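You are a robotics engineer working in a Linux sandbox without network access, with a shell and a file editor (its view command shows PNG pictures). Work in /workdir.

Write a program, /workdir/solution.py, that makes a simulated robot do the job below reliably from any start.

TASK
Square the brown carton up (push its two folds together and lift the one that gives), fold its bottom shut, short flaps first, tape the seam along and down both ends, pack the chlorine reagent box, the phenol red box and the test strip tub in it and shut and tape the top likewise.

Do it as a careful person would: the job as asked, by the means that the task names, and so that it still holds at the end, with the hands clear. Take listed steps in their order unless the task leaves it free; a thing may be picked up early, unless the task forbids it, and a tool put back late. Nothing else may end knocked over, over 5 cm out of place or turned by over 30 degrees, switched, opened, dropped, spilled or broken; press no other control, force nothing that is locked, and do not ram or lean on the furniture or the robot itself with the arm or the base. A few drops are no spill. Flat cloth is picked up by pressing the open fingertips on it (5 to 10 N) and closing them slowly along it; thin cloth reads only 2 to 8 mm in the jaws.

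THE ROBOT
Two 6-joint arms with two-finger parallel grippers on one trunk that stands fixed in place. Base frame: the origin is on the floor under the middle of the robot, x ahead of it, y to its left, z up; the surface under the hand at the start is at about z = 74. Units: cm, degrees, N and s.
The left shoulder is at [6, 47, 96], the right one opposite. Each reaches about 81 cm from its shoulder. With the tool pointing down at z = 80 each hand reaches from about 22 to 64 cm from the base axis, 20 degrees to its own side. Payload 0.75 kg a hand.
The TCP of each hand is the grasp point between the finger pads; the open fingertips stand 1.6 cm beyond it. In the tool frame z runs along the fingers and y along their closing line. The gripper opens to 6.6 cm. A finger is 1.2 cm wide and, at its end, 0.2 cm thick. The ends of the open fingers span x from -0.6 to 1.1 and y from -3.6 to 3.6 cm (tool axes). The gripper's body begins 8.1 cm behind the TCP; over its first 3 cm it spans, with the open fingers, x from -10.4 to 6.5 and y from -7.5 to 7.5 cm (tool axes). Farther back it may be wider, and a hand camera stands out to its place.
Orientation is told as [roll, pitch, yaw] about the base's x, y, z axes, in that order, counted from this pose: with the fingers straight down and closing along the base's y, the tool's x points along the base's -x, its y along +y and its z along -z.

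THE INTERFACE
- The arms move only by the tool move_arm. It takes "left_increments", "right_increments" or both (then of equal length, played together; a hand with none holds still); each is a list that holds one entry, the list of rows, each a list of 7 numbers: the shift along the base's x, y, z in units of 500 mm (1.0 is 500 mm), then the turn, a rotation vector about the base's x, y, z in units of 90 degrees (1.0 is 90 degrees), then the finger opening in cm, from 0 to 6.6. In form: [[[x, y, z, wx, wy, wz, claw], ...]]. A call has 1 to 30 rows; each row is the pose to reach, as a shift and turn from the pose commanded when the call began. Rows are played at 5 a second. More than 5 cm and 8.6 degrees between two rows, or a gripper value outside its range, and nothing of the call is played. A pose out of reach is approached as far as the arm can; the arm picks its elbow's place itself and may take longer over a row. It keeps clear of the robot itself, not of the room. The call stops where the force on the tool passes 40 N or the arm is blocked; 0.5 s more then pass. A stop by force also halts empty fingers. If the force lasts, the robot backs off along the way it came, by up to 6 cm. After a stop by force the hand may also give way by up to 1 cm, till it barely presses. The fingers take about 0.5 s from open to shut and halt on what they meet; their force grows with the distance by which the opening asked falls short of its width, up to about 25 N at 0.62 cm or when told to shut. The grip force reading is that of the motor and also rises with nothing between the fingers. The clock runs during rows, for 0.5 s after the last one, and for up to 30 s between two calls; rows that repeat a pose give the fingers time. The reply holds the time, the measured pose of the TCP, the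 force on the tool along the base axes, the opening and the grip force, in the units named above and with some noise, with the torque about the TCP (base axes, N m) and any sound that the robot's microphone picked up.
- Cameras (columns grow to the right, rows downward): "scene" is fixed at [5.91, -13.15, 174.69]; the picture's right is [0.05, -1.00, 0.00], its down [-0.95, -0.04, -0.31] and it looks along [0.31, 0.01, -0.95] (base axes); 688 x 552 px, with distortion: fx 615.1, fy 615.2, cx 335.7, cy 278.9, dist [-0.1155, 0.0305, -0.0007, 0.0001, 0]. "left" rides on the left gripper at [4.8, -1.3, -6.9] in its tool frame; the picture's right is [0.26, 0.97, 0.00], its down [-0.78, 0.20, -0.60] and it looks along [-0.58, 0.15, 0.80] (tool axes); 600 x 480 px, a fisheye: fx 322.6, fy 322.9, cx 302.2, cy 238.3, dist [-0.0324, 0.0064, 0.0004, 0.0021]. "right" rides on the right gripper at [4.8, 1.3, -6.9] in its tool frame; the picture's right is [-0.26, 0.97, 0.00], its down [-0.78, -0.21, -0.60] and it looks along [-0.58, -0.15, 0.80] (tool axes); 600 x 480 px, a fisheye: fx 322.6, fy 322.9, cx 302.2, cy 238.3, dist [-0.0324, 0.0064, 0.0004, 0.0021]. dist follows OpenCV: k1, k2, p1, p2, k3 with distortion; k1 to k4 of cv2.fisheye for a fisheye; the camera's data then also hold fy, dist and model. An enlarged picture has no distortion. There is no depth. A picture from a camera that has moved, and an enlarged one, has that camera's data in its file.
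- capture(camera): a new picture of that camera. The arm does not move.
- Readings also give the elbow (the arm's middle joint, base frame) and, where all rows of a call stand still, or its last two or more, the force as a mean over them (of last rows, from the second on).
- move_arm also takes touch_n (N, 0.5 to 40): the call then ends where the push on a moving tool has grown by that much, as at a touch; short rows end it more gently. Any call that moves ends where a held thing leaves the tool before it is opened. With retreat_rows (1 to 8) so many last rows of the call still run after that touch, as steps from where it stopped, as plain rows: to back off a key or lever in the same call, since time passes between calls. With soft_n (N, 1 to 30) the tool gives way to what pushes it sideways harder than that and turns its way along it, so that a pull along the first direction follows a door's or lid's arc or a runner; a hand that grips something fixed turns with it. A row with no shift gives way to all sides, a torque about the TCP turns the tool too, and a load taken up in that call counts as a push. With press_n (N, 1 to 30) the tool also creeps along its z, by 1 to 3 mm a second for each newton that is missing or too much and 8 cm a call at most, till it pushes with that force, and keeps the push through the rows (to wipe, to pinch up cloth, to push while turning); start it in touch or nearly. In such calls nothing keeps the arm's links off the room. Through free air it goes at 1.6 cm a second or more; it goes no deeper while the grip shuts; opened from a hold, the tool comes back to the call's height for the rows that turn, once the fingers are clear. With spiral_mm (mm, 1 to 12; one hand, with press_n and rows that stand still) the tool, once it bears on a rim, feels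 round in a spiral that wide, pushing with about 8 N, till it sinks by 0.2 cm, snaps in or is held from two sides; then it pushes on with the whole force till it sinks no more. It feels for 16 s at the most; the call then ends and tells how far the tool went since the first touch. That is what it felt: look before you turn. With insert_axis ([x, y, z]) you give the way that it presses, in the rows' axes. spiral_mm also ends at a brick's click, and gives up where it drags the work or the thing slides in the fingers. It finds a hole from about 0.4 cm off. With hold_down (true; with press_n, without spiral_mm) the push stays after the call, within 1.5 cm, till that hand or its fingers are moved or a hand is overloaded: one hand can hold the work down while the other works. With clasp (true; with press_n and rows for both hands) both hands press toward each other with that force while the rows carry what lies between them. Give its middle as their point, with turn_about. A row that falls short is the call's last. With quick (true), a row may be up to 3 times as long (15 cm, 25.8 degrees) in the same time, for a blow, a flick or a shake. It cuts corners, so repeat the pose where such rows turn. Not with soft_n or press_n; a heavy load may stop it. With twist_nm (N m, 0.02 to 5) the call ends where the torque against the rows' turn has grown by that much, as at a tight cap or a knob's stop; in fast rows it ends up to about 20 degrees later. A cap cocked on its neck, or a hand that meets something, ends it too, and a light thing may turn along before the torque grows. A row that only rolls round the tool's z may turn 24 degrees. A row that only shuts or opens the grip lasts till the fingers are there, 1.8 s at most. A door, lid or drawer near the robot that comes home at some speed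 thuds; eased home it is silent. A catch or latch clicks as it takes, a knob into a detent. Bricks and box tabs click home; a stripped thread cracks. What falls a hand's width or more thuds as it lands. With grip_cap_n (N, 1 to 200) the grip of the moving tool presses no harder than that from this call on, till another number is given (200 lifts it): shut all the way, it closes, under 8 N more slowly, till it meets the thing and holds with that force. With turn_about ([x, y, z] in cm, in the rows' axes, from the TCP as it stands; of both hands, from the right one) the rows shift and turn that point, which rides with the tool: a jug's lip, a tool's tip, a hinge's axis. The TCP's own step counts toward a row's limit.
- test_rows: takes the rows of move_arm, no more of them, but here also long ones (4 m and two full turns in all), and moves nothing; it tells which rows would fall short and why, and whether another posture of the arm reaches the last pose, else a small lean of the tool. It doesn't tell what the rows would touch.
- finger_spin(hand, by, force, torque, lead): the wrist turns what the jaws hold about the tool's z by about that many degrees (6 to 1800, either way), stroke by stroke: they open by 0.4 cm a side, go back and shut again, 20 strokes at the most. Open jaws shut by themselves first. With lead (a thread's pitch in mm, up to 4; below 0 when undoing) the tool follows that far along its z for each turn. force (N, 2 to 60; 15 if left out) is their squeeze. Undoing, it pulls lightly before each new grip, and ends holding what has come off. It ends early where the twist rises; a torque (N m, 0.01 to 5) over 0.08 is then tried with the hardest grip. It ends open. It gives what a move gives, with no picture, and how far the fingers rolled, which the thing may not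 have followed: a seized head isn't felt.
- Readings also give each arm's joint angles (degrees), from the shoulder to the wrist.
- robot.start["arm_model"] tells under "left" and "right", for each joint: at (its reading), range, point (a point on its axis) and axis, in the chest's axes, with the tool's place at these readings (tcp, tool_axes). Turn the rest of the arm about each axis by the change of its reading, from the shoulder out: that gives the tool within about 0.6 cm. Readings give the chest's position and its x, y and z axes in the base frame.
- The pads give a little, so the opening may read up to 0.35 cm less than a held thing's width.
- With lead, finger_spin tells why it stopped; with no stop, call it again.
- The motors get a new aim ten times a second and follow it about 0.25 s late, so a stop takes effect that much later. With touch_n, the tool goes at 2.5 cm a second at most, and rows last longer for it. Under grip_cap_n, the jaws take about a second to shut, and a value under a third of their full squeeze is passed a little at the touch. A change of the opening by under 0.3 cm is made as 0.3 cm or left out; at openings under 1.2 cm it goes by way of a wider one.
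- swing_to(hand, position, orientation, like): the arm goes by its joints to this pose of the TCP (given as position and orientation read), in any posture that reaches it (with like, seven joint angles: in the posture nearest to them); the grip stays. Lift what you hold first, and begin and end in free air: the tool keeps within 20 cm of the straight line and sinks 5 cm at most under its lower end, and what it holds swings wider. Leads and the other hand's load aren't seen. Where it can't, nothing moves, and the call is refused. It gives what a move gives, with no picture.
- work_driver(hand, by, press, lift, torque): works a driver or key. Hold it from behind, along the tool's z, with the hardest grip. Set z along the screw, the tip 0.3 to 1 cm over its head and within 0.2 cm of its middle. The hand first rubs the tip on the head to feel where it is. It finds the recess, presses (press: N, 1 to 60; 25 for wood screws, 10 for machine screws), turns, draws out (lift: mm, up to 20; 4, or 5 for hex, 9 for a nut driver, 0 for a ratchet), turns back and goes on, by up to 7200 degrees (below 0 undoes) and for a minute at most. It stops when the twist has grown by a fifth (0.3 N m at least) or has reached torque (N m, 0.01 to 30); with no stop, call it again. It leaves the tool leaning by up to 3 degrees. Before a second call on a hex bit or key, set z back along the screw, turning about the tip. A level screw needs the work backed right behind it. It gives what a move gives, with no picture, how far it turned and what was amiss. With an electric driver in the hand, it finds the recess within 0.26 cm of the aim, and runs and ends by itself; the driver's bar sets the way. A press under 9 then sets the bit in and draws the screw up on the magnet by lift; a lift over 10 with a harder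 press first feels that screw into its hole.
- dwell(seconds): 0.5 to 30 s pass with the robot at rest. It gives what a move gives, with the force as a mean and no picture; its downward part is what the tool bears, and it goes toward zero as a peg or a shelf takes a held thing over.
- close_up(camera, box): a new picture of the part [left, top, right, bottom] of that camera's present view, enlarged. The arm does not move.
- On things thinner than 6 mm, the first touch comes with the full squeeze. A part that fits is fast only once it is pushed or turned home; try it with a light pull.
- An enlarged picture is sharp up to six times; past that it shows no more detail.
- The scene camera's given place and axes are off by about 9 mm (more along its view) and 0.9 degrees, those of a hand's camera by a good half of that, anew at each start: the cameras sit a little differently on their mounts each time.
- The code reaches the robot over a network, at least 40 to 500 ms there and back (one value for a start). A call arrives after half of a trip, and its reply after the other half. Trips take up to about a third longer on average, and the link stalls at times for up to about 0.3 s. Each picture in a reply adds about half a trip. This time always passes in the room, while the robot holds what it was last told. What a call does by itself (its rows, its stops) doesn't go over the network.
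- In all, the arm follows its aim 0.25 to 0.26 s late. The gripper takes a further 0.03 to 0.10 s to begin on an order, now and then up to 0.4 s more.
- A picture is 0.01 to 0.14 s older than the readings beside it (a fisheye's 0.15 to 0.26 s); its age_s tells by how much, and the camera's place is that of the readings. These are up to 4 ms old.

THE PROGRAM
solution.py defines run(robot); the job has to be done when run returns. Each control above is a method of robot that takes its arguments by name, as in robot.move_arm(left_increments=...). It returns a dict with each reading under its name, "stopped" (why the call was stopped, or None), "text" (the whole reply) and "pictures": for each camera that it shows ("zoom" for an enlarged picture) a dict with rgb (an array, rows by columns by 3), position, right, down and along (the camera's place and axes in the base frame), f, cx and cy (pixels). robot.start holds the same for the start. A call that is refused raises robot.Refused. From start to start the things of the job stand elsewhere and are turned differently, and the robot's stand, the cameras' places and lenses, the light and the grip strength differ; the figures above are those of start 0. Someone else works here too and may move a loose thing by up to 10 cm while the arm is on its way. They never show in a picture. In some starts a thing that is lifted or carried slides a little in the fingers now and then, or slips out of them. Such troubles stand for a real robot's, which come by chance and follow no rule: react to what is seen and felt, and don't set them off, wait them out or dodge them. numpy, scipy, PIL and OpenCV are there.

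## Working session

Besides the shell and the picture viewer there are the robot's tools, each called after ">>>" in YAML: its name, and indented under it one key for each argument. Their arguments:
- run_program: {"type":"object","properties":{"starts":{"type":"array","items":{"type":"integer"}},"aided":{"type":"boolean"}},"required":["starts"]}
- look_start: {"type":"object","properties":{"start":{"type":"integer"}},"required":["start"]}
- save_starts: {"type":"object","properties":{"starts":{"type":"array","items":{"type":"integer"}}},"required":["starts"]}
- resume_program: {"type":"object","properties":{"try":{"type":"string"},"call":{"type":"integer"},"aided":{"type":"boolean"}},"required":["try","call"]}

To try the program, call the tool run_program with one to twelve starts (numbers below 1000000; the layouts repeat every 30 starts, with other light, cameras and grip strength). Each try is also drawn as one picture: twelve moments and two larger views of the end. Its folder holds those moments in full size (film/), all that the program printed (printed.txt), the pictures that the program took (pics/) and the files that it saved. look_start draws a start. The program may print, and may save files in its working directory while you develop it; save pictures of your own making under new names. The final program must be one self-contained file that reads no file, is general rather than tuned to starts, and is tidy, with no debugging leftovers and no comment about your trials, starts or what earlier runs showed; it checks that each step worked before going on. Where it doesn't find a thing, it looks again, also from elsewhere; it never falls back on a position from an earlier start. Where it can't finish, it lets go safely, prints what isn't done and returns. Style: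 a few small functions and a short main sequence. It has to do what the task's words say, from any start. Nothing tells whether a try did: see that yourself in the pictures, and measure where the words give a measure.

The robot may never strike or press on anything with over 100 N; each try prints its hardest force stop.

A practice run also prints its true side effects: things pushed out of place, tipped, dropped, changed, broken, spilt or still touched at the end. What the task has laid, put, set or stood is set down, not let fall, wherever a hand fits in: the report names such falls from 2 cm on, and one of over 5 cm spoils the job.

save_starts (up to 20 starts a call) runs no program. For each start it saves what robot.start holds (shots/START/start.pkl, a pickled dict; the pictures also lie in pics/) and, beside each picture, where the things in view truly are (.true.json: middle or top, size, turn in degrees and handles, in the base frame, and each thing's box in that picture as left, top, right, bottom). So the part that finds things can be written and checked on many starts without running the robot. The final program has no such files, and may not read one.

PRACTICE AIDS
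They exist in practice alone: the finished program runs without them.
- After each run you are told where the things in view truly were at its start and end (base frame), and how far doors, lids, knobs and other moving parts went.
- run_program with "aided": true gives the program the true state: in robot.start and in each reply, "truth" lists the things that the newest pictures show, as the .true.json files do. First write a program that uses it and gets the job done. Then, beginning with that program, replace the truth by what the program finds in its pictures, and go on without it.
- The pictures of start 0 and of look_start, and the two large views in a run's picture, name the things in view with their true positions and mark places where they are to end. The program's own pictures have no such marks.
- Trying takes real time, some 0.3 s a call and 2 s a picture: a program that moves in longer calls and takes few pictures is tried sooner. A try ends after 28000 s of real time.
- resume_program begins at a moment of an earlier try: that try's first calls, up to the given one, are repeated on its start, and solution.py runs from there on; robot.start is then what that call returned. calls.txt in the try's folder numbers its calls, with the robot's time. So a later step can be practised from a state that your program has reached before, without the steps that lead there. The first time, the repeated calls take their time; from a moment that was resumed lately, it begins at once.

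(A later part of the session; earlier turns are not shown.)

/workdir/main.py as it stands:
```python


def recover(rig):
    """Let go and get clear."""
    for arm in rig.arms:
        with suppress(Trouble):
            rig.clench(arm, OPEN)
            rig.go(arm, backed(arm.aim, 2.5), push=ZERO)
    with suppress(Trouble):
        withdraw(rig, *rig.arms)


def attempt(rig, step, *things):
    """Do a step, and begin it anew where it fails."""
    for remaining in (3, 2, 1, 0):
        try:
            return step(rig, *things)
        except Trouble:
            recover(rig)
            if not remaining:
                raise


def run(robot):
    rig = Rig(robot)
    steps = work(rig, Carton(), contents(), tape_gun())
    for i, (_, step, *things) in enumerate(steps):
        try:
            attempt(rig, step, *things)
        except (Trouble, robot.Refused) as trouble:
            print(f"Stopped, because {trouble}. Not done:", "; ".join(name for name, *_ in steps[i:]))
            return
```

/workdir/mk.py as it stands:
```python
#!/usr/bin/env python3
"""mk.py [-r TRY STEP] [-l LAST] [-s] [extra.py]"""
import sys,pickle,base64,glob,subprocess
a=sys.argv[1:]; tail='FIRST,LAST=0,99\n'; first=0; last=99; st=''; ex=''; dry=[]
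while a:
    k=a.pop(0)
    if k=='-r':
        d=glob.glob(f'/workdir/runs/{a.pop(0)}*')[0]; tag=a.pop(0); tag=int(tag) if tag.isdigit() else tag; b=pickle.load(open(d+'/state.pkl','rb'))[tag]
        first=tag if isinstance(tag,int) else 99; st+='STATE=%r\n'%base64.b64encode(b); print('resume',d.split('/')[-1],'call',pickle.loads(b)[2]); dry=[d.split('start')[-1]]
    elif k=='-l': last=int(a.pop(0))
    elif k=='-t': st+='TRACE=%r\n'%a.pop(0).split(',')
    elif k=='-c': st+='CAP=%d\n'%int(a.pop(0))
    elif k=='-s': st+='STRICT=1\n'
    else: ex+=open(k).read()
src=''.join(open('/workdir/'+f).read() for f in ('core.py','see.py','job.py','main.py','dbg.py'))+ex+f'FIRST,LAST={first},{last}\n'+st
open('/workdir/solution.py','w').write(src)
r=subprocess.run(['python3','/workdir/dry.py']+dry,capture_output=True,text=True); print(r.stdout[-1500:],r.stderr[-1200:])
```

```bash
cd /workdir; ./tr_ 071_start12 193 202; echo; ./tr_ 071_start12 294 303; ./tr_ 071_start5 84 101; ./tr_ 071_start28 0 60; grep -n "find [cpt][he]" runs/071_start12/log.txt | cut -c1-100 | tail -9
```

```text
[193] push_f:bear(left, -Z * 3,| L[-0.04 11.93 -0.09] e[-0 0 0.3] F[-11 9 16] w0.0 C [0.8 0.1 -0.1] z74.2 t0 W=8 bb=-1 lb=1 rb=1
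[194] push_f:bear(left, -Z * 3,| L[-0.05 11.94 -0.06] e[-0.1 0 0] F[5 -3 -6] w0.0 C [0.8 0.1 -0.1] z74.2 t0 W=8 bb=-1 lb=1 rb=1
[195] push_f:go(right, *[corner| R[0.89 -12.24 15.58] e[0.9 -1.2 0.2] F[-1 -8 7] w3.08 C [1.5 3.5 -0.1] z79.6 t30 W=4 bb=-1 rb=1
[196] STOP stopped in row 5 (right hand): the held thing left the tool; the commanded pose is now the measured one
[197] push_f:shift(left, carton| L[0.65 25.83 17.59] e[0.7 -0.1 0.7] F[0 -1 -6] w0.0 C [0.6 5 0.9] z79.6 t30 W=2 bb=-1 rb=1
[198] push_f:go(right, *[corner| R[1.89 -0.78 17.12] e[1.9 0.4 4.8] F[-9 -14 17] w4.28 C [3.2 15.2 -2.1] z80.3 t34 W=2 bb=-1 rb=1
[200] STOP stopped in row 9 (right hand): the held thing left the tool; the commanded pose is now the measured one
[201] push_f:go(right, *[corner| R[0.37 -11.84 16.85] e[0.4 0 0.8] F[9 5 -5] w3.12 C [0.8 5.4 0.9] z79.1 t27 W=9 bb=-1 rb=1
[202] push_f:go(right, backed(r| R[0.31 -15.23 20.53] e[0.3 0 0.8] F[10 5 -4] w3.12 C [0.7 5 0.9] z79.4 t28 W=9 bb=-1 rb=1

[294] push_f:bear(left, -Z * 3,| L[0.02 11.98 -0.1] e[0 0.1 0.2] F[-11 8 14] w0.0 C [0.7 0.2 -0.4] z74.2 t0 W=8 lb=1 rb=1
[295] push_f:bear(left, -Z * 3,| L[0.03 11.97 -0.11] e[0 0.1 0.6] F[-15 11 18] w0.0 C [0.7 0.2 -0.4] z74.2 t0 W=8 lb=1 rb=1
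[296] push_f:bear(left, -Z * 3,| L[-0 11.99 -0.06] e[-0 0.1 0] F[7 -3 -5] w0.0 C [0.7 0.2 -0.4] z74.2 t0 W=8 lb=1 rb=1
[297] push_f:go(right, *[corner| R[1.92 -12.83 15.69] e[1.9 -1.8 0.3] F[-0 -9 8] w2.93 C [1.8 3.9 1.6] z79.4 t28 W=5 lb=1 rb=1
[298] push_f:shift(left, carton| L[0.16 25.99 17.02] e[0.2 0.1 0.1] F[1 0 -6] w0.0 C [0.3 6.3 0.6] z79.2 t27 W=4 lb=1
[299] push_f:go(right, *[corner| R[1.45 0.85 14.2] e[1.4 0.6 3.1] F[-6 -9 13] w5.47 C [2.4 19.6 -1.4] z78.9 t26 W=2
[301] STOP stopped in row 11 (right hand): the held thing left the tool; the commanded pose is now the measured one
[302] push_f:go(right, *[corner| R[0.26 -11.74 16.65] e[0.3 0.1 0.6] F[10 5 -4] w3.02 C [0.3 7.9 1.6] z78.7 t24 W=9
[303] push_f:go(right, backed(r| R[0.31 -15.11 20.42] e[0.3 0.1 0.6] F[8 4 -3] w3.0 C [0.2 8.2 1.6] z75.4 t6 W=9
[91] find chlori l [27.2 15.9 -0.4] err [-0.5 -0.6 -0.4] s0.87 moved 0.2
[94] find phenol l [52.2 17.5 119.3] err [-0.3 -0.8 -0.7] s0.89 moved 0.4
[100] TROUBLE the phenol red box is not in the hand ['clear_table', 'pick', 'check_held']
[100] L[51.9 17.6 76.3] e[-0.3 0.1 -0.3] F[2 -1 1] w0.0 R[30.2 -52.1 104.3] e[0.2 -0.1 0.3] F[0 1 1] C[36.6, -23.1, 74.2] y-78 t0 W=2
[0] == 0 find the carton t=0
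[52] calib 0.12 21 L [-0.2 0.2 -0 -0.1 -0.4 0 -0.1 -0.2 -0 3.2 2.5 -1 0.1 -0.1 0.2] R [0.2 0 0.2 -0 0.1 -0.1 0.1 -0.3 -0.4 -3.1 -0.9 -4 -0.1 0.2 0]
[52] TROUBLE the pictures of the carton do not agree ['calibrate']
[52] L[29.7 51.9 104.2] e[-0.3 -0.1 0.2] F[2 1 0] R[29.9 -52.1 104.4] e[-0.1 -0.1 0.4] F[-0 -0 -5] C[34.4, -10.8, 74.2] y-56 t0 W=2
5:[62] find chlori llll [41.9 20.4 326] err [-0.7 -0.1 -0] s0.68 moved 2.8
6:[64] find phenol l [29.3 24.8 -39.8] err [-2.3 -2.1 179.2] s0.61 moved 38.4
7:[72] find phenol llll [30.9 26.8 140.9] err [-0.7 -0.1 -0.1] s0.85 moved 2.5
8:[74] find test s l [56 15.5 96.5] err [0.3 -0.8 0] s0.67 moved 58.1
9:[80] find test s lll [55 16.1 96.1] err [-0.7 -0.2 0] s0.86 moved 1.2
10:[83] find chlori l [41.9 20.4 326] err [-0.7 -0.1 0] s0.88 moved 0.0
11:[97] find chlori l [27.1 16.2 -0.2] err [-0.7 -0.1 -0.2] s0.88 moved 0.2
12:[100] find phenol l [31 26.8 140.9] err [-0.6 -0.1 -0.1] s0.74 moved 0.1
13:[116] find phenol l [27.1 26 180] err [-0.7 -0.1 0] s0.89 moved 0.1
```

```bash
cd /workdir && ls && wc -l core.py see.py job.py main.py dbg.py mk.py && cat core.py
```

```text
an20.py
an21.py
an22.py
an23.py
an24.py
an25.py
core.py
dbg.py
dev.py
dry.py
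dry_extra.py
ed.py
job.py
kin.py
lg
lib.py
main.py
mk.py
mk.sh
mont.py
off.py
old
old2
pics
reg.py
runs
see.py
shots
solution.py
start0
tab.py
tr_
v
x.py
  321 core.py
  321 see.py
  399 job.py
   32 main.py
  114 dbg.py
   17 mk.py
 1204 total
"""Square a carton up, shut and tape its bottom, pack three things, shut and tape its top.

Lengths are in cm, angles in degrees and forces in N. A pose is (position, axes) in the base frame.
"""
import re
from collections import namedtuple
from contextlib import suppress
from itertools import chain, islice, product

import cv2
import numpy as np
from scipy.spatial.transform import Rotation

X, Y, Z = np.eye(3)
ZERO = np.zeros(3)
DOWN = np.diag([-1.0, 1.0, -1.0])
TABLE = 74.0
OPEN = 6.6


class Trouble(Exception):
    """A step did not work."""


# ---------------------------------------------------------------- geometry

def vec(*parts):
    return np.array(parts, float)


def norm(v):
    return np.linalg.norm(v, axis=-1)


def unit(v):
    return np.asarray(v, float) / norm(v)


def cos(angle):
    return np.cos(np.radians(angle))


def sin(angle):
    return np.sin(np.radians(angle))


def wrap(angle, period=360):
    return (angle + period / 2) % period - period / 2


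def heading(v):
    return np.degrees(np.arctan2(v[1], v[0]))


def turn(vector):
    return cv2.Rodrigues(np.radians(vector))[0]


def rot(axis, angle):
    return turn(axis * angle)


def rotvec(R):
    return Rotation.from_matrix(R).as_rotvec(degrees=True)


def point(pose, local):
    return pose[0] + np.asarray(local) @ pose[1].T


def within(pose, local, axes):
    """A pose that is given in the frame of another, in the base frame."""
    return point(pose, local), pose[1] @ axes


def raised(pose, height):
    return pose[0] + Z * height, pose[1]


def backed(pose, distance):
    return point(pose, -Z * distance), pose[1]


def on_table(x, y, yaw):
    return vec(x, y, TABLE), rot(Z, yaw)


def between(a, b, share):
    """The pose that lies this share of the way from a to b."""
    return a[0] + (b[0] - a[0]) * share, turn(rotvec(b[1] @ a[1].T) * share) @ a[1]


def gap(a, b):
    """The distance and the angle between two poses."""
    return norm(b[0] - a[0]), norm(rotvec(b[1] @ a[1].T))


# ---------------------------------------------------------------- arms

UPPER, FORE, HAND, CRANK = 30.58, 30.0, 19.97, 11.24
JOINT_RANGE = np.array([[-170, 170], [-100, 67], [26, 170], [-170, 170], [10, 122], [-170, 170]])
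STIFFNESS = vec(90, 300, 235, 70, 180, 13)  # N m a radian
FLANGE = np.array([[0.0, 0, 1], [0, 1, 0], [-1, 0, 0]])


class Arm:
    """One arm: its kinematics, its readings and the lag of its soft joints. Its poses are those of its tip."""

    def __init__(self, name, reply):
        self.name = name
        self.side = 1 if name == "left" else -1
        self.shoulder = vec(6, 47 * self.side, 96)
        self.errors = np.zeros(15)  # the camera's place and axes, the joints' zeros, the shoulder's place
        self.whites = []  # the table's colour in its camera's pictures
        self.grip = OPEN
        self.tip, self.push = ZERO, ZERO  # the point of the tool that does the work, and the force it is to exert
        self.load_at, self.load = ZERO, ZERO  # the same for a weight that is carried
        self.read(reply)
        self.rebase()

    def read(self, reply):
        R = Rotation.from_euler("xyz", reply[self.name + "_orientation"], degrees=True).as_matrix() @ DOWN
        self.q = self.inverse(vec(*reply[self.name + "_position"]), R)
        self.width = reply[self.name + "_grip_width"]

    def rebase(self):
        """Take the measured pose as the one wanted."""
        self.joints = self.turning_point = self.q
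        self.lagging, self.trim, self.push = vec(0, -0.7, -0.1, 0, 0, 0), np.zeros(6), ZERO
        self.command = self.forward(self.q - self.lag(self.q))

    def forward(self, q):
        R = rot(Z, -self.side * q[0]) @ rot(Y, q[1])
        wrist = self.shoulder + R @ vec(sin(CRANK), 0, cos(CRANK)) * UPPER
        R = R @ rot(Y, q[2] - 90)
        wrist = wrist + R[:, 0] * FORE
        R = R @ rot(X, -self.side * q[3]) @ rot(Y, q[4]) @ rot(X, -self.side * q[5]) @ FLANGE
        return wrist + R[:, 2] * HAND, R

    def inverse(self, p, R):
        """The joints for a pose of the TCP, with the elbow up and the wrist bent forward."""
        d = p - R[:, 2] * HAND - self.shoulder
        reach, span = norm(d[:2]), norm(d)
        bend = np.arccos(np.clip((UPPER ** 2 + span ** 2 - FORE ** 2) / (2 * UPPER * span), -1, 1))
        upper = heading((reach, d[2])) + np.degrees(bend)
        fore = heading((reach - UPPER * cos(upper), d[2] - UPPER * sin(upper)))
        wrist = (rot(Z, heading(d)) @ rot(Y, -fore)).T @ R @ FLANGE.T
        a, b, c = Rotation.from_matrix(wrist).as_euler("XYX", degrees=True)
        s = -self.side
        return vec(s * heading(d), 90 - CRANK - upper, CRANK + upper - fore, s * a, b, s * c)

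    def pose_at(self, q, tip=ZERO):
        """Where this point of the tool truly is at these readings."""
        p, R = self.forward(q + self.errors[6:12])
        return p + self.errors[12:] + R @ tip, R

    def solve(self, pose):
        return self.inverse(point(pose, -self.tip) - self.errors[12:], pose[1]) - self.errors[6:12]

    def reaches(self, *poses):
        return all(((q > JOINT_RANGE[:, 0]) & (q < JOINT_RANGE[:, 1])).all() for q in map(self.solve, poses))

    @property
    def pose(self):
        return self.pose_at(self.q, self.tip)

    @property
    def aim(self):
        return self.pose_at(self.joints, self.tip)

    @property
    def error(self):
        return self.pose[0] - self.aim[0]

    def lag(self, q):
        """How far the joints rest from their command, through gravity and friction."""
        elbow = cos(q[1] + q[2] - 90)
        shoulder = elbow + 1.58 * sin(q[1] + CRANK)
        sag = vec(0, 0.53 * shoulder, 0.38 * elbow, 0, 0, 0)
        friction = vec(0.12, 0.39 * shoulder + 0.09, 0.36 * elbow + 0.1, 0.14, 0.14, 0.14)
        return sag + friction * self.lagging

    def give(self, q, force, at):
        """How far the command must lead the joints for this point of the tool to exert a force."""
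        if not force.any():
            return 0
        points = np.array([self.pose_at(q + step, at)[0] for step in np.eye(7, 6, -1) * 0.1])
        return np.degrees((points[1:] - points[0]) @ force / 100 / np.radians(0.1) / STIFFNESS)

    def lead(self, q):
        """Set the command that brings the joints to these readings, coming from the last ones."""
        moved = np.abs(q - self.turning_point) > 0.06
        self.lagging = np.where(moved, np.sign(self.turning_point - q), self.lagging)
        self.turning_point = np.where(moved, q, self.turning_point)
        self.trim = self.trim * np.exp(-np.abs(q - self.joints) / 15)
        self.joints = q
        strain = self.give(q, self.push, self.tip) + self.give(q, self.load, self.load_at)
        self.command = self.forward(q - self.lag(q) + self.trim + strain)

    def correct(self):
        """Make the next command take up what the joints still lack."""
        lack = self.joints - self.q
        off = np.abs(lack) > 0.08
        same_way = np.sign(lack) == -self.lagging
        self.trim = np.clip(self.trim + np.where(off, np.where(same_way, lack, 0.4 * lack), 0), -2, 2)
        self.lagging = np.where(off, -np.sign(lack), self.lagging)

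    def resync(self):
        """After a long move in free air, put what is amiss down to the reckoning of the command."""
        (p, R), (wanted, axes) = self.forward(self.q), self.forward(self.joints)
        self.command = self.command[0] + p - wanted, R @ axes.T @ self.command[1]


class Rig:
    """The robot: both arms and their cameras."""

    def __init__(self, robot):
        self.robot = robot
        self.left, self.right = self.arms = Arm("left", robot.start), Arm("right", robot.start)
        self.rips = 0  # how often tape was heard to come off the roll

    def take(self, reply):
        for arm in self.arms:
            arm.read(reply)
        self.rips += sum(line.count("rip") for line in reply["text"].splitlines() if line.startswith("heard"))
        if reply["stopped"] and "left the tool" not in reply["stopped"]:
            for arm in self.arms:
                arm.rebase()
            raise Trouble(reply["stopped"])

    def send(self, arms, commands, **options):
        """Go on from the first of these commands through the others. Something sliding off a finger is no hindrance."""
        steps = commands[:1]
        for command in commands[1:]:
            legs = list(zip(steps[-1], command))
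            parts = int(np.max([gap(*leg) for leg in legs] / vec(4.7, 8.2))) + 1
            steps += [[between(*leg, (k + 1) / parts) for leg in legs] for k in range(parts)]
        while steps[1:]:
            call = {}
            for arm, ((p, R), *poses) in zip(arms, zip(*steps[:31])):
                rows = [[*(to - p) / 50, *rotvec(axes @ R.T) / 90, arm.grip] for to, axes in poses]
                call[arm.name + "_increments"] = [np.array(rows).tolist()]
            reply = self.robot.move_arm(**call, **options)
            self.take(reply)
            if reply["stopped"]:
                row = re.search(r"row (\d+)", reply["stopped"])
                rest = steps[int(row[1]) if row else len(rows):]
                return self.send(arms, [[arm.forward(arm.q) for arm in arms], *rest], **options)
            steps = steps[30:]

    def play(self, tracks, hold=0, push=None, **options):
        """Play rows of joint readings for one or both arms, while their pushes change evenly."""
        n = max(len(rows) for rows in tracks.values())
        pushes = {arm: np.linspace(arm.push, (push or {}).get(arm, arm.push), n + 1)[1:] for arm in tracks}
        commands = [[arm.command for arm in tracks]]
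        for i in range(n):
            for arm, rows in tracks.items():
                arm.push = pushes[arm][i]
                arm.lead(rows[i])
            commands.append([arm.command for arm in tracks])
        self.send(list(tracks), commands + commands[-1:] * hold, **options)

    def move(self, routes, speed=3.0, push=None, **options):
        """Lead the tips together, straight from pose to pose of their routes, by so many cm a row."""
        change = max([norm(force - arm.push) for arm, force in (push or {}).items()], default=0)
        stations = list(zip(*([arm.aim, *route] for arm, route in routes.items())))
        tracks = {arm: [] for arm in routes}
        for starts, ends in zip(stations, stations[1:]):
            distance, angle = np.max([gap(a, b) for a, b in zip(starts, ends)], axis=0)
            n = int(np.ceil(max(0.5, distance / speed, angle / min(6, 4 * speed), change / 2.5 / len(stations[1:]))))
            for arm, a, b in zip(routes, starts, ends):
                tracks[arm] += [arm.solve(between(a, b, (i + 1) / n)) for i in range(n)]
        self.play(tracks, push=push, **options)

    def go(self, arm, *route, push=None, **options):
        self.move({arm: route or [arm.aim]}, push=None if push is None else {arm: push}, **options)

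    def both(self, pose, stations, **options):
        """Move both arms through the poses that pose(arm, *station) gives."""
        self.move({arm: [pose(arm, *station) for station in stations] for arm in self.arms}, **options)

    def shift(self, arm, *steps, **options):
        self.go(arm, *[(arm.aim[0] + step, arm.aim[1]) for step in np.cumsum(steps, axis=0)], **options)

    def swing(self, goals, speed=4.0, hold=1):
        """Take the arms to these poses by turning their joints evenly."""
        ways = {arm: np.linspace(arm.joints, arm.solve(goal), 11) for arm, goal in goals.items()}
        steps = [gap(arm.forward(a), arm.forward(b)) for arm, way in ways.items() for a, b in zip(way, way[1:])]
        n = int(np.ceil(10 * max(0.05, np.max(steps / vec(speed, 1.8 * speed)))))
        self.play({arm: np.linspace(way[0], way[-1], n + 1)[1:] for arm, way in ways.items()}, hold)

    def settle(self, *arms):
        """In free air, bring the measured poses to the wanted ones."""
        for _ in range(3):
            off = [arm for arm in arms if norm(arm.error) > 0.12]
            if not off:
                return
            for arm in off:
                arm.correct()
            self.move({arm: [arm.aim] for arm in off}, hold=1)

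    def bear(self, arm, force, most):
        """Advance the tip along a force till it exerts it."""
        way, start = unit(force), arm.aim[0]
        while (arm.aim[0] - start) @ way < most:
            before = arm.pose[0]
            self.shift(arm, way * (max(arm.error @ way, 0) + 0.35), push=force, hold=2)
            lack = -arm.error @ way
            if lack > (0.25 if (arm.pose[0] - before) @ way < 0.1 else 0.7):
                return self.shift(arm, -way * lack)
        raise Trouble(f"the {arm.name} hand met nothing")

    def clench(self, arm, opening, force=200):
        arm.grip = opening
        self.go(arm, hold=5, grip_cap_n=force)

    def wait(self, seconds):
        self.take(self.robot.dwell(seconds=seconds))

    def look(self, *arms):
        return [View(self.robot.capture(camera=arm.name)["pictures"][arm.name], arm) for arm in arms]
```

```bash
cd /workdir && cat see.py
```

```text
# ---------------------------------------------------------------- pictures

CARD, MAGENTA, ORANGE, TEAL, BLUE = (37, 0.075), (-12, 0.08), (33, 0.09), (185, 0.09), (-144, 0.09)  # hue, strength
CORNERS = np.array(list(product((0, 1), repeat=3)), float)
EDGES = np.array([[i, j] for i in range(8) for j in range(i) if np.abs(CORNERS[i] - CORNERS[j]).sum() == 1])
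GRID = np.stack(np.meshgrid(np.arange(14, 72, 0.5), np.arange(-85, 50, 0.5), TABLE), -1)[:, :, 0]

# shape(x) gives a thing's blocks for x = (x, y, yaw, ...); the last `blanks` of them hide its tints.
Model = namedtuple("Model", "shape tints blanks")


def sample(image, pixels):
    """The image's values at an array of pixels (rows x columns x 2)."""
    pixels = pixels.astype(np.float32)
    return cv2.remap(image, pixels[..., 0], pixels[..., 1], cv2.INTER_LINEAR, borderMode=cv2.BORDER_CONSTANT)


def edge_points(blocks):
    ends = blocks[:, EDGES]
    return ends[:, :, :1] + (ends[:, :, 1:] - ends[:, :, :1]) * np.linspace(0, 1, 13)[:, None]


def silhouette(model, pixels, size):
    mask = np.zeros(size, np.uint8)
    for i, one in enumerate(pixels):
        hull = cv2.convexHull((np.clip(one.reshape(-1, 2), -3000, 3000) * 16).astype(np.int32))
        cv2.fillConvexPoly(mask, hull, 255 * (i < len(pixels) - model.blanks), shift=4)
    return mask


class View:
    """A picture of a hand's camera, and where that sat."""

    def __init__(self, picture, arm):
        self.lens, self.arm, self.q = picture, arm, arm.q
        p, R = arm.forward(self.q)
        self.at = R.T @ (picture["position"] - p)
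        self.axes = R.T @ np.column_stack([picture["right"], picture["down"], picture["along"]])
        self.colours = self.balanced(cv2.GaussianBlur(picture["rgb"].astype(np.float32), (0, 0), 0.8))
        self.chroma = self.colours / (self.colours.sum(-1, keepdims=True) + 0.2) @ np.column_stack(
            [unit([2, -1, -1]), unit([0, 1, -1])]).astype(np.float32)
        dark = (self.colours.max(-1) < np.clip(0.5 - 3 * norm(self.chroma), 0.21, 0.33)).astype(np.uint8)
        self.hidden = cv2.dilate(cv2.erode(dark, np.ones((9, 9))), np.ones((15, 15))) > 0
        self.scores = {}

    @property
    def pose(self):
        errors = self.arm.errors
        return within(self.arm.pose_at(self.q), self.at + errors[:3], turn(errors[3:6]) @ self.axes)

    def project(self, points):
        (p, R), lens, k = self.pose, self.lens, self.lens["dist"]
        x, y, z = np.moveaxis((points - p) @ R, -1, 0)
        r = np.hypot(x, y) + 1e-9
        t = np.minimum(np.arctan2(r, z), 1.5)
        t = t * (1 + k[0] * t ** 2 + k[1] * t ** 4 + k[2] * t ** 6 + k[3] * t ** 8)
        return np.stack([lens["f"] * x / r * t + lens["cx"], lens["fy"] * y / r * t + lens["cy"]], -1)

    def shows(self, pixels):
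        return ((pixels >= 3) & (pixels < vec(*self.lens["rgb"].shape[1::-1]) - 4)).all(-1)

    def balanced(self, rgb):
        """Colours as shares of those of the bare table."""
        pixels = self.project(GRID[40:226, 14:88])
        seen = sample(rgb, pixels)[self.shows(pixels)]
        seen = seen[seen.max(1) < 250]
        if len(seen) < 20:
            seen = rgb.reshape(-1, 3)
        self.arm.whites.append(np.median(seen[seen.min(1) >= 0.6 * np.percentile(seen.min(1), 90)], axis=0))
        return rgb / np.median(self.arm.whites[:15], axis=0).astype(np.float32)

    def score(self, tints):
        """Above 0 where the picture has one of these tints, and not a number on the dark robot."""
        if tints not in self.scores:
            parts = [(self.chroma @ vec(cos(hue), sin(hue)) - strength, self.chroma @ vec(-sin(hue), cos(hue)))
                     for hue, strength in tints]
            score = np.max([along - 2 * np.maximum(np.abs(across) - 0.03, 0) for along, across in parts], axis=0)
            score = cv2.morphologyEx(score.astype(np.float32), cv2.MORPH_CLOSE, np.ones((3, 3)))
            self.scores[tints] = np.where(self.hidden, np.nan, score).astype(np.float32)
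        return self.scores[tints]

    def ignore(self, thing):
        """Treat the part of the picture that a thing takes up as hidden."""
        mask = silhouette(thing.model, self.project(edge_points(thing.model.shape(thing.x))), self.hidden.shape)
        self.hidden, self.scores = self.hidden | (cv2.dilate(mask, np.ones((13, 13))) > 0), {}

    def agreement(self, model, points):
        """The tinted area in a silhouette, less the rest of it and what is tinted around it, in square cm."""
        pixels = self.project(points)
        scale = self.lens["f"] / norm(points[0, 0, 0] - self.pose[0])
        margin = int(scale) + 1
        low = np.maximum(pixels.min((0, 1, 2)).astype(int) - margin, 0)
        high = np.maximum(pixels.max((0, 1, 2)).astype(int) + margin, 0)
        tinted = np.sign(self.score(model.tints)[low[1]:high[1], low[0]:high[0]])
        if not tinted.size:
            return 0
        mask = silhouette(model, pixels - low, tinted.shape)
        around = cv2.dilate(mask, np.ones((2 * margin, 2 * margin))) > mask
        return (np.nansum(tinted[mask > 0]) - np.sum(tinted[around] > 0)) / scale ** 2

    def match(self, model, points, reach):
        """Of the outline's points: index, normal, way along it to the tint's border, and weight."""
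        pixels = self.project(points)
        mask, along = silhouette(model, pixels, self.hidden.shape), np.gradient(pixels, axis=2)
        along[:, :, [0, -1]] = 0
        along, pixels = along.reshape(-1, 2), pixels.reshape(-1, 2)
        normals = along[:, ::-1] * (1, -1) / (norm(along)[:, None] + 1e-9)
        sides = sample(mask, pixels[:, None] + normals[:, None] * vec(-1.5, 1.5)[:, None]) / 255
        normals *= np.sign(sides[:, :1] - sides[:, 1:])
        slack = np.hypot(0.7, 30 / norm(points - self.pose[0]).reshape(-1, 1))  # pixels a step: more from near
        steps = np.arange(-reach - 2.5, reach + 3)
        lines = pixels[:, None] + (normals * slack)[:, None] * steps[:, None]
        profile = np.where(self.shows(lines), sample(self.score(model.tints), lines), np.nan)
        seen = (np.ptp(sides, axis=1) > 0.8) & np.isfinite(profile[:, reach + 1:reach + 5]).all(1)
        profile, steps = np.clip(profile[seen], -0.12, 0.15), steps[2:-3] + 0.5
        drop = np.nan_to_num(profile[:, :-3] - profile[:, 3:])
        before, here, after = drop[:, :-2], drop[:, 1:-1], drop[:, 2:]
        border = (here > np.maximum(before, after)) & (here > 0.04) & (profile[:, :-5] > 0)
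        ways = np.where(border, steps + (after - before) / np.maximum(4 * here - 2 * (before + after), 1e-6), 1e3)
        way = ways[np.arange(len(ways)), (border * here / (1 + (steps / reach) ** 2)).argmax(1)]
        return np.flatnonzero(seen), (normals / slack)[seen], way, np.minimum(norm(along / slack)[seen] / 5, 1)


def fit(views, model, guess, spread, reaches=(12, 8, 5, 3, 3)):
    """The x near the guess whose outline suits the views best, and the share of it that they bear out."""
    x = np.array(guess, float)
    for reach in reaches:
        points = edge_points(model.shape(x))
        matches = [view.match(model, points, reach) for view in views]

        def outline(x):
            points = edge_points(model.shape(x)).reshape(-1, 3)
            return np.concatenate([(view.project(points[index]) * normals).sum(1)
                                   for view, (index, normals, *_) in zip(views, matches)])

        here = outline(x)
        slopes = np.column_stack([(outline(x + step) - here) * 100 for step in np.diag(spread) / 100])
        ways, worth = (np.concatenate([match[k] for match in matches]) for k in (2, 3))
        step = np.zeros(len(x))
        for _ in range(6):
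            weighted = slopes.T * worth / (1 + ((slopes @ step - ways) / (reach / 3)) ** 2) ** 2 / reach ** 2 * 4
            step = np.linalg.solve(weighted @ slopes + np.eye(len(x)), weighted @ ways - (x - guess) / spread)
        x = x + step * spread
    return x, worth @ (np.abs(ways) < 2.5) / (worth.sum() + 5)


def climb(views, model, x, steps):
    """Go by ever finer steps to the best agreement. Gives it and its x."""
    def agreement(x):
        points = edge_points(model.shape(x))[:, :, ::4]
        return sum(view.agreement(model, points) for view in views)

    best, moves = agreement(x), np.diag(steps)
    for scale in (1, 0.5, 0.25):
        for _ in range(10):
            last = best
            for move in np.vstack([moves, -moves]) * scale:
                value = agreement(x + move)
                if value > best:
                    x, best = x + move, value
            if best == last:
                break
    return best, x


def patches(view, tints, height, area):
    """The middles of the tinted patches at this height over the table that have about this area."""
    pixels = view.project(GRID + Z * height)
    tinted = (sample(view.score(tints), pixels) > 0) & view.shows(pixels)
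    _, _, stats, middles = cv2.connectedComponentsWithStats(tinted.astype(np.uint8))
    sizes = stats[1:, cv2.CC_STAT_AREA] / 4 / area
    return [GRID[0, 0, :2] + middles[1 + i] / 2 for i in np.argsort(np.abs(np.log(sizes)))[:6] if 0.25 < sizes[i] < 5]


# ---------------------------------------------------------------- shapes

LENGTH, WIDTH, FLAP, CARD_THICKNESS = 22.35, 15.35, 7.5, 0.35  # of the carton, between the middles of its walls


def block(origin, a, b, c):
    """The corners of a block, from one of them and its three edges."""
    return origin + CORNERS @ np.array([a, b, c])


def box(low, high):
    return block(vec(*low), *np.diag(vec(*high) - low))


def drum(x, y, radius, low, high):
    """An upright cylinder, as blocks that cross."""
    bar = box((-radius, -radius * 0.2, low), (radius, radius * 0.2, high))
    return [point((vec(x, y, 0), rot(Z, angle)), bar) for angle in np.arange(0, 180, 22.5)]


def rigid(blocks, *tints, blanks=0):
    return Model(lambda x: point(on_table(*x[:3]), blocks), tints, blanks)


def lying_shape(x):
    """The carton on its front wall, its bottom towards -x and its end walls raised by the angle x[3]."""
    rise = vec(0, -cos(x[3]), sin(x[3])) * 15.17
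    left, right = vec(0, 11.13, 0.175), vec(0, -10.95 - 0.2 * sin(x[3]), 0.175)
    lift, blocks = Z * CARD_THICKNESS * cos(x[3]), []
    for start, way, hinge in ((left, right - left, 5.1), (left + lift, rise, 4.75),
                              (left + lift + rise, right - left, 5.1), (right, rise, 4.75)):
        across, inset = np.cross(unit(way), X) * CARD_THICKNESS, unit(way) * 0.4
        blocks.append(block(start - across / 2 - X * 5.05, X * 10.1, way, across))
        blocks += [block(start - across / 2 + end * hinge + inset, end * (FLAP + 0.05), way - 2 * inset, across)
                   for end in (X, -X)]
    return point(on_table(*x[:3]), blocks)


def standing(hinge):
    """The carton upright, its seam along y; x[3:] are the angles of its short flaps, then of its long ones."""
    def shape(x):
        blocks = [box((-7.85, -11.35, 0), (7.85, 11.35, hinge))]
        for out, angle in zip((Y, -Y, X, -X), x[3:]):
            short, along = abs(out[1]), np.cross(Z, out)
            half, span = (LENGTH / 2, WIDTH / 2 - 0.4) if short else (WIDTH / 2, LENGTH / 2 - 0.4)
            way, across = Z * cos(angle) - out * sin(angle), (out * cos(angle) + Z * sin(angle)) * CARD_THICKNESS
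            start = out * half + Z * (hinge - 0.4 * short) - along * span - across / 2
            blocks.append(block(start, way * FLAP, along * 2 * span, across))
        return point(on_table(*x[:3]), blocks)
    return Model(shape, (CARD,), 0)


def packet(length, width, height, tint):
    """A box whose top is white but for a stripe."""
    return rigid([box((-length / 2, -width / 2, 0), (length / 2, width / 2, height)),
                  box((-length / 2, -width / 2, height), (length / 2, 0.08 * width, height))], tint, blanks=1)


class Thing:
    """Something on the table: x is where it was last seen, and spread how far off that may be."""

    proof = 0.6  # the share of its outline that the pictures must bear out

    def __init__(self, name, model, middle, area, yaws, angles=()):
        self.name, self.model, self.middle, self.area, self.yaws = name, model, vec(*middle), area, yaws
        self.x, self.spread = vec(0, 0, 0, *angles), vec(1.5, 1.5, 8, *[12] * len(angles))

    @property
    def pose(self):
        return on_table(*self.x[:3])

    def at(self, local, axes):
        return within(self.pose, local, axes)

    def clears(self, place, room):
        """Whether it keeps out of the rectangle that reaches so far to either side of a place."""
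        outline = self.model.shape(self.x)[..., :2].reshape(-1, 2)
        return ((outline.min(0) > place + room) | (outline.max(0) < place - room)).any()

    def stayed(self, views):
        x, support = fit(views, self.model, self.x, self.spread)
        return support > 0.35 and norm(x[:2] - self.x[:2]) < 1.2

    def guesses(self, views):
        """The poses all over the table that agree best with the views, the best first."""
        places = [place for view in views for place in patches(view, self.model.tints, self.middle[2], self.area)]
        starts = [vec(*(place - (rot(Z, yaw) @ self.middle)[:2]), yaw, *self.x[3:])
                  for place, yaw in product(places, self.x[2] + vec(*self.yaws))]
        peaks = [climb(views, self.model, x, self.spread) for x in [self.x, *starts]]
        return [x for _, x in sorted(peaks, key=lambda peak: -peak[0])[:3]]

    def find(self, views):
        """Look for it where it was, then all over the table. Gives how far it has moved."""
        fits = [fit(views, self.model, self.x, self.spread) if views else (self.x, 0)]
        if views and fits[0][1] < 0.68:
            fits += [fit(views, self.model, guess, self.spread) for guess in self.guesses(views)]
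        x, support = max(fits, key=lambda result: result[1])
        if support < self.proof:
            raise Trouble(f"the {self.name} is not to be seen")
        moved, self.x = norm(x[:2] - self.x[:2]), x
        return moved


class Carton(Thing):
    """The carton. While it lies, it has no hinge height."""

    def __init__(self):
        super().__init__("carton", Model(lying_shape, (CARD,), 0), (0, -7.5, 1), 900, (-30, 0, 30), [2])
        self.hinge = None

    def stands(self, x, y, yaw, hinge):
        """Take it to stand here, with the hinges of its upright flaps at this height over the table."""
        super().__init__("carton", standing(hinge), (0, 0, hinge), 700, (-30, 0, 30), [0] * 4)
        self.x[:3], self.hinge = (x, y, yaw), hinge

    def facing(self, local, axes):
        """A pose from the middle of its hinges' plane, with y towards its left wall."""
        return within(raised(on_table(*self.x[:2], wrap(self.x[2], 90)), self.hinge), local, axes)


class Item(Thing):
    """Something to pack. Without a length it is round."""

    proof = 0.45

    def __init__(self, name, tint, width, height, length=None):
        self.round, self.width, self.height, self.length = not length, width, height, length or width
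        if self.round:
            super().__init__(name, rigid(drum(0, 0, width / 2, 0, height), tint), (0, 0, height / 2), 28, [0])
        else:
            model = packet(length, width, height, tint)
            super().__init__(name, model, (0, 0.5, height - 0.5), 0.6 * length * width, range(0, 360, 30))

    def stowed(self):
        return min(norm(self.x[:2] - slot) for slot in SLOTS) < 2 and (self.round or abs(wrap(self.x[2], 180)) < 15)


def contents():
    return [Item("chlorine reagent box", MAGENTA, 4.8, 3.4, 9.5), Item("phenol red box", ORANGE, 4.4, 3.0, 7.5),
            Item("test strip tub", TEAL, 4.85, 4.5)]


def tape_gun():
    blocks = [box((-15.35, -2.95, 1.6), (-2.3, -0.45, 4.2)), *drum(4, 0.9, 5.4, 0.6, 5.4)]
    return Thing("tape gun", rigid(blocks, ORANGE, BLUE), (0.5, 0, 3), 140, (-30, 0, 30))
```

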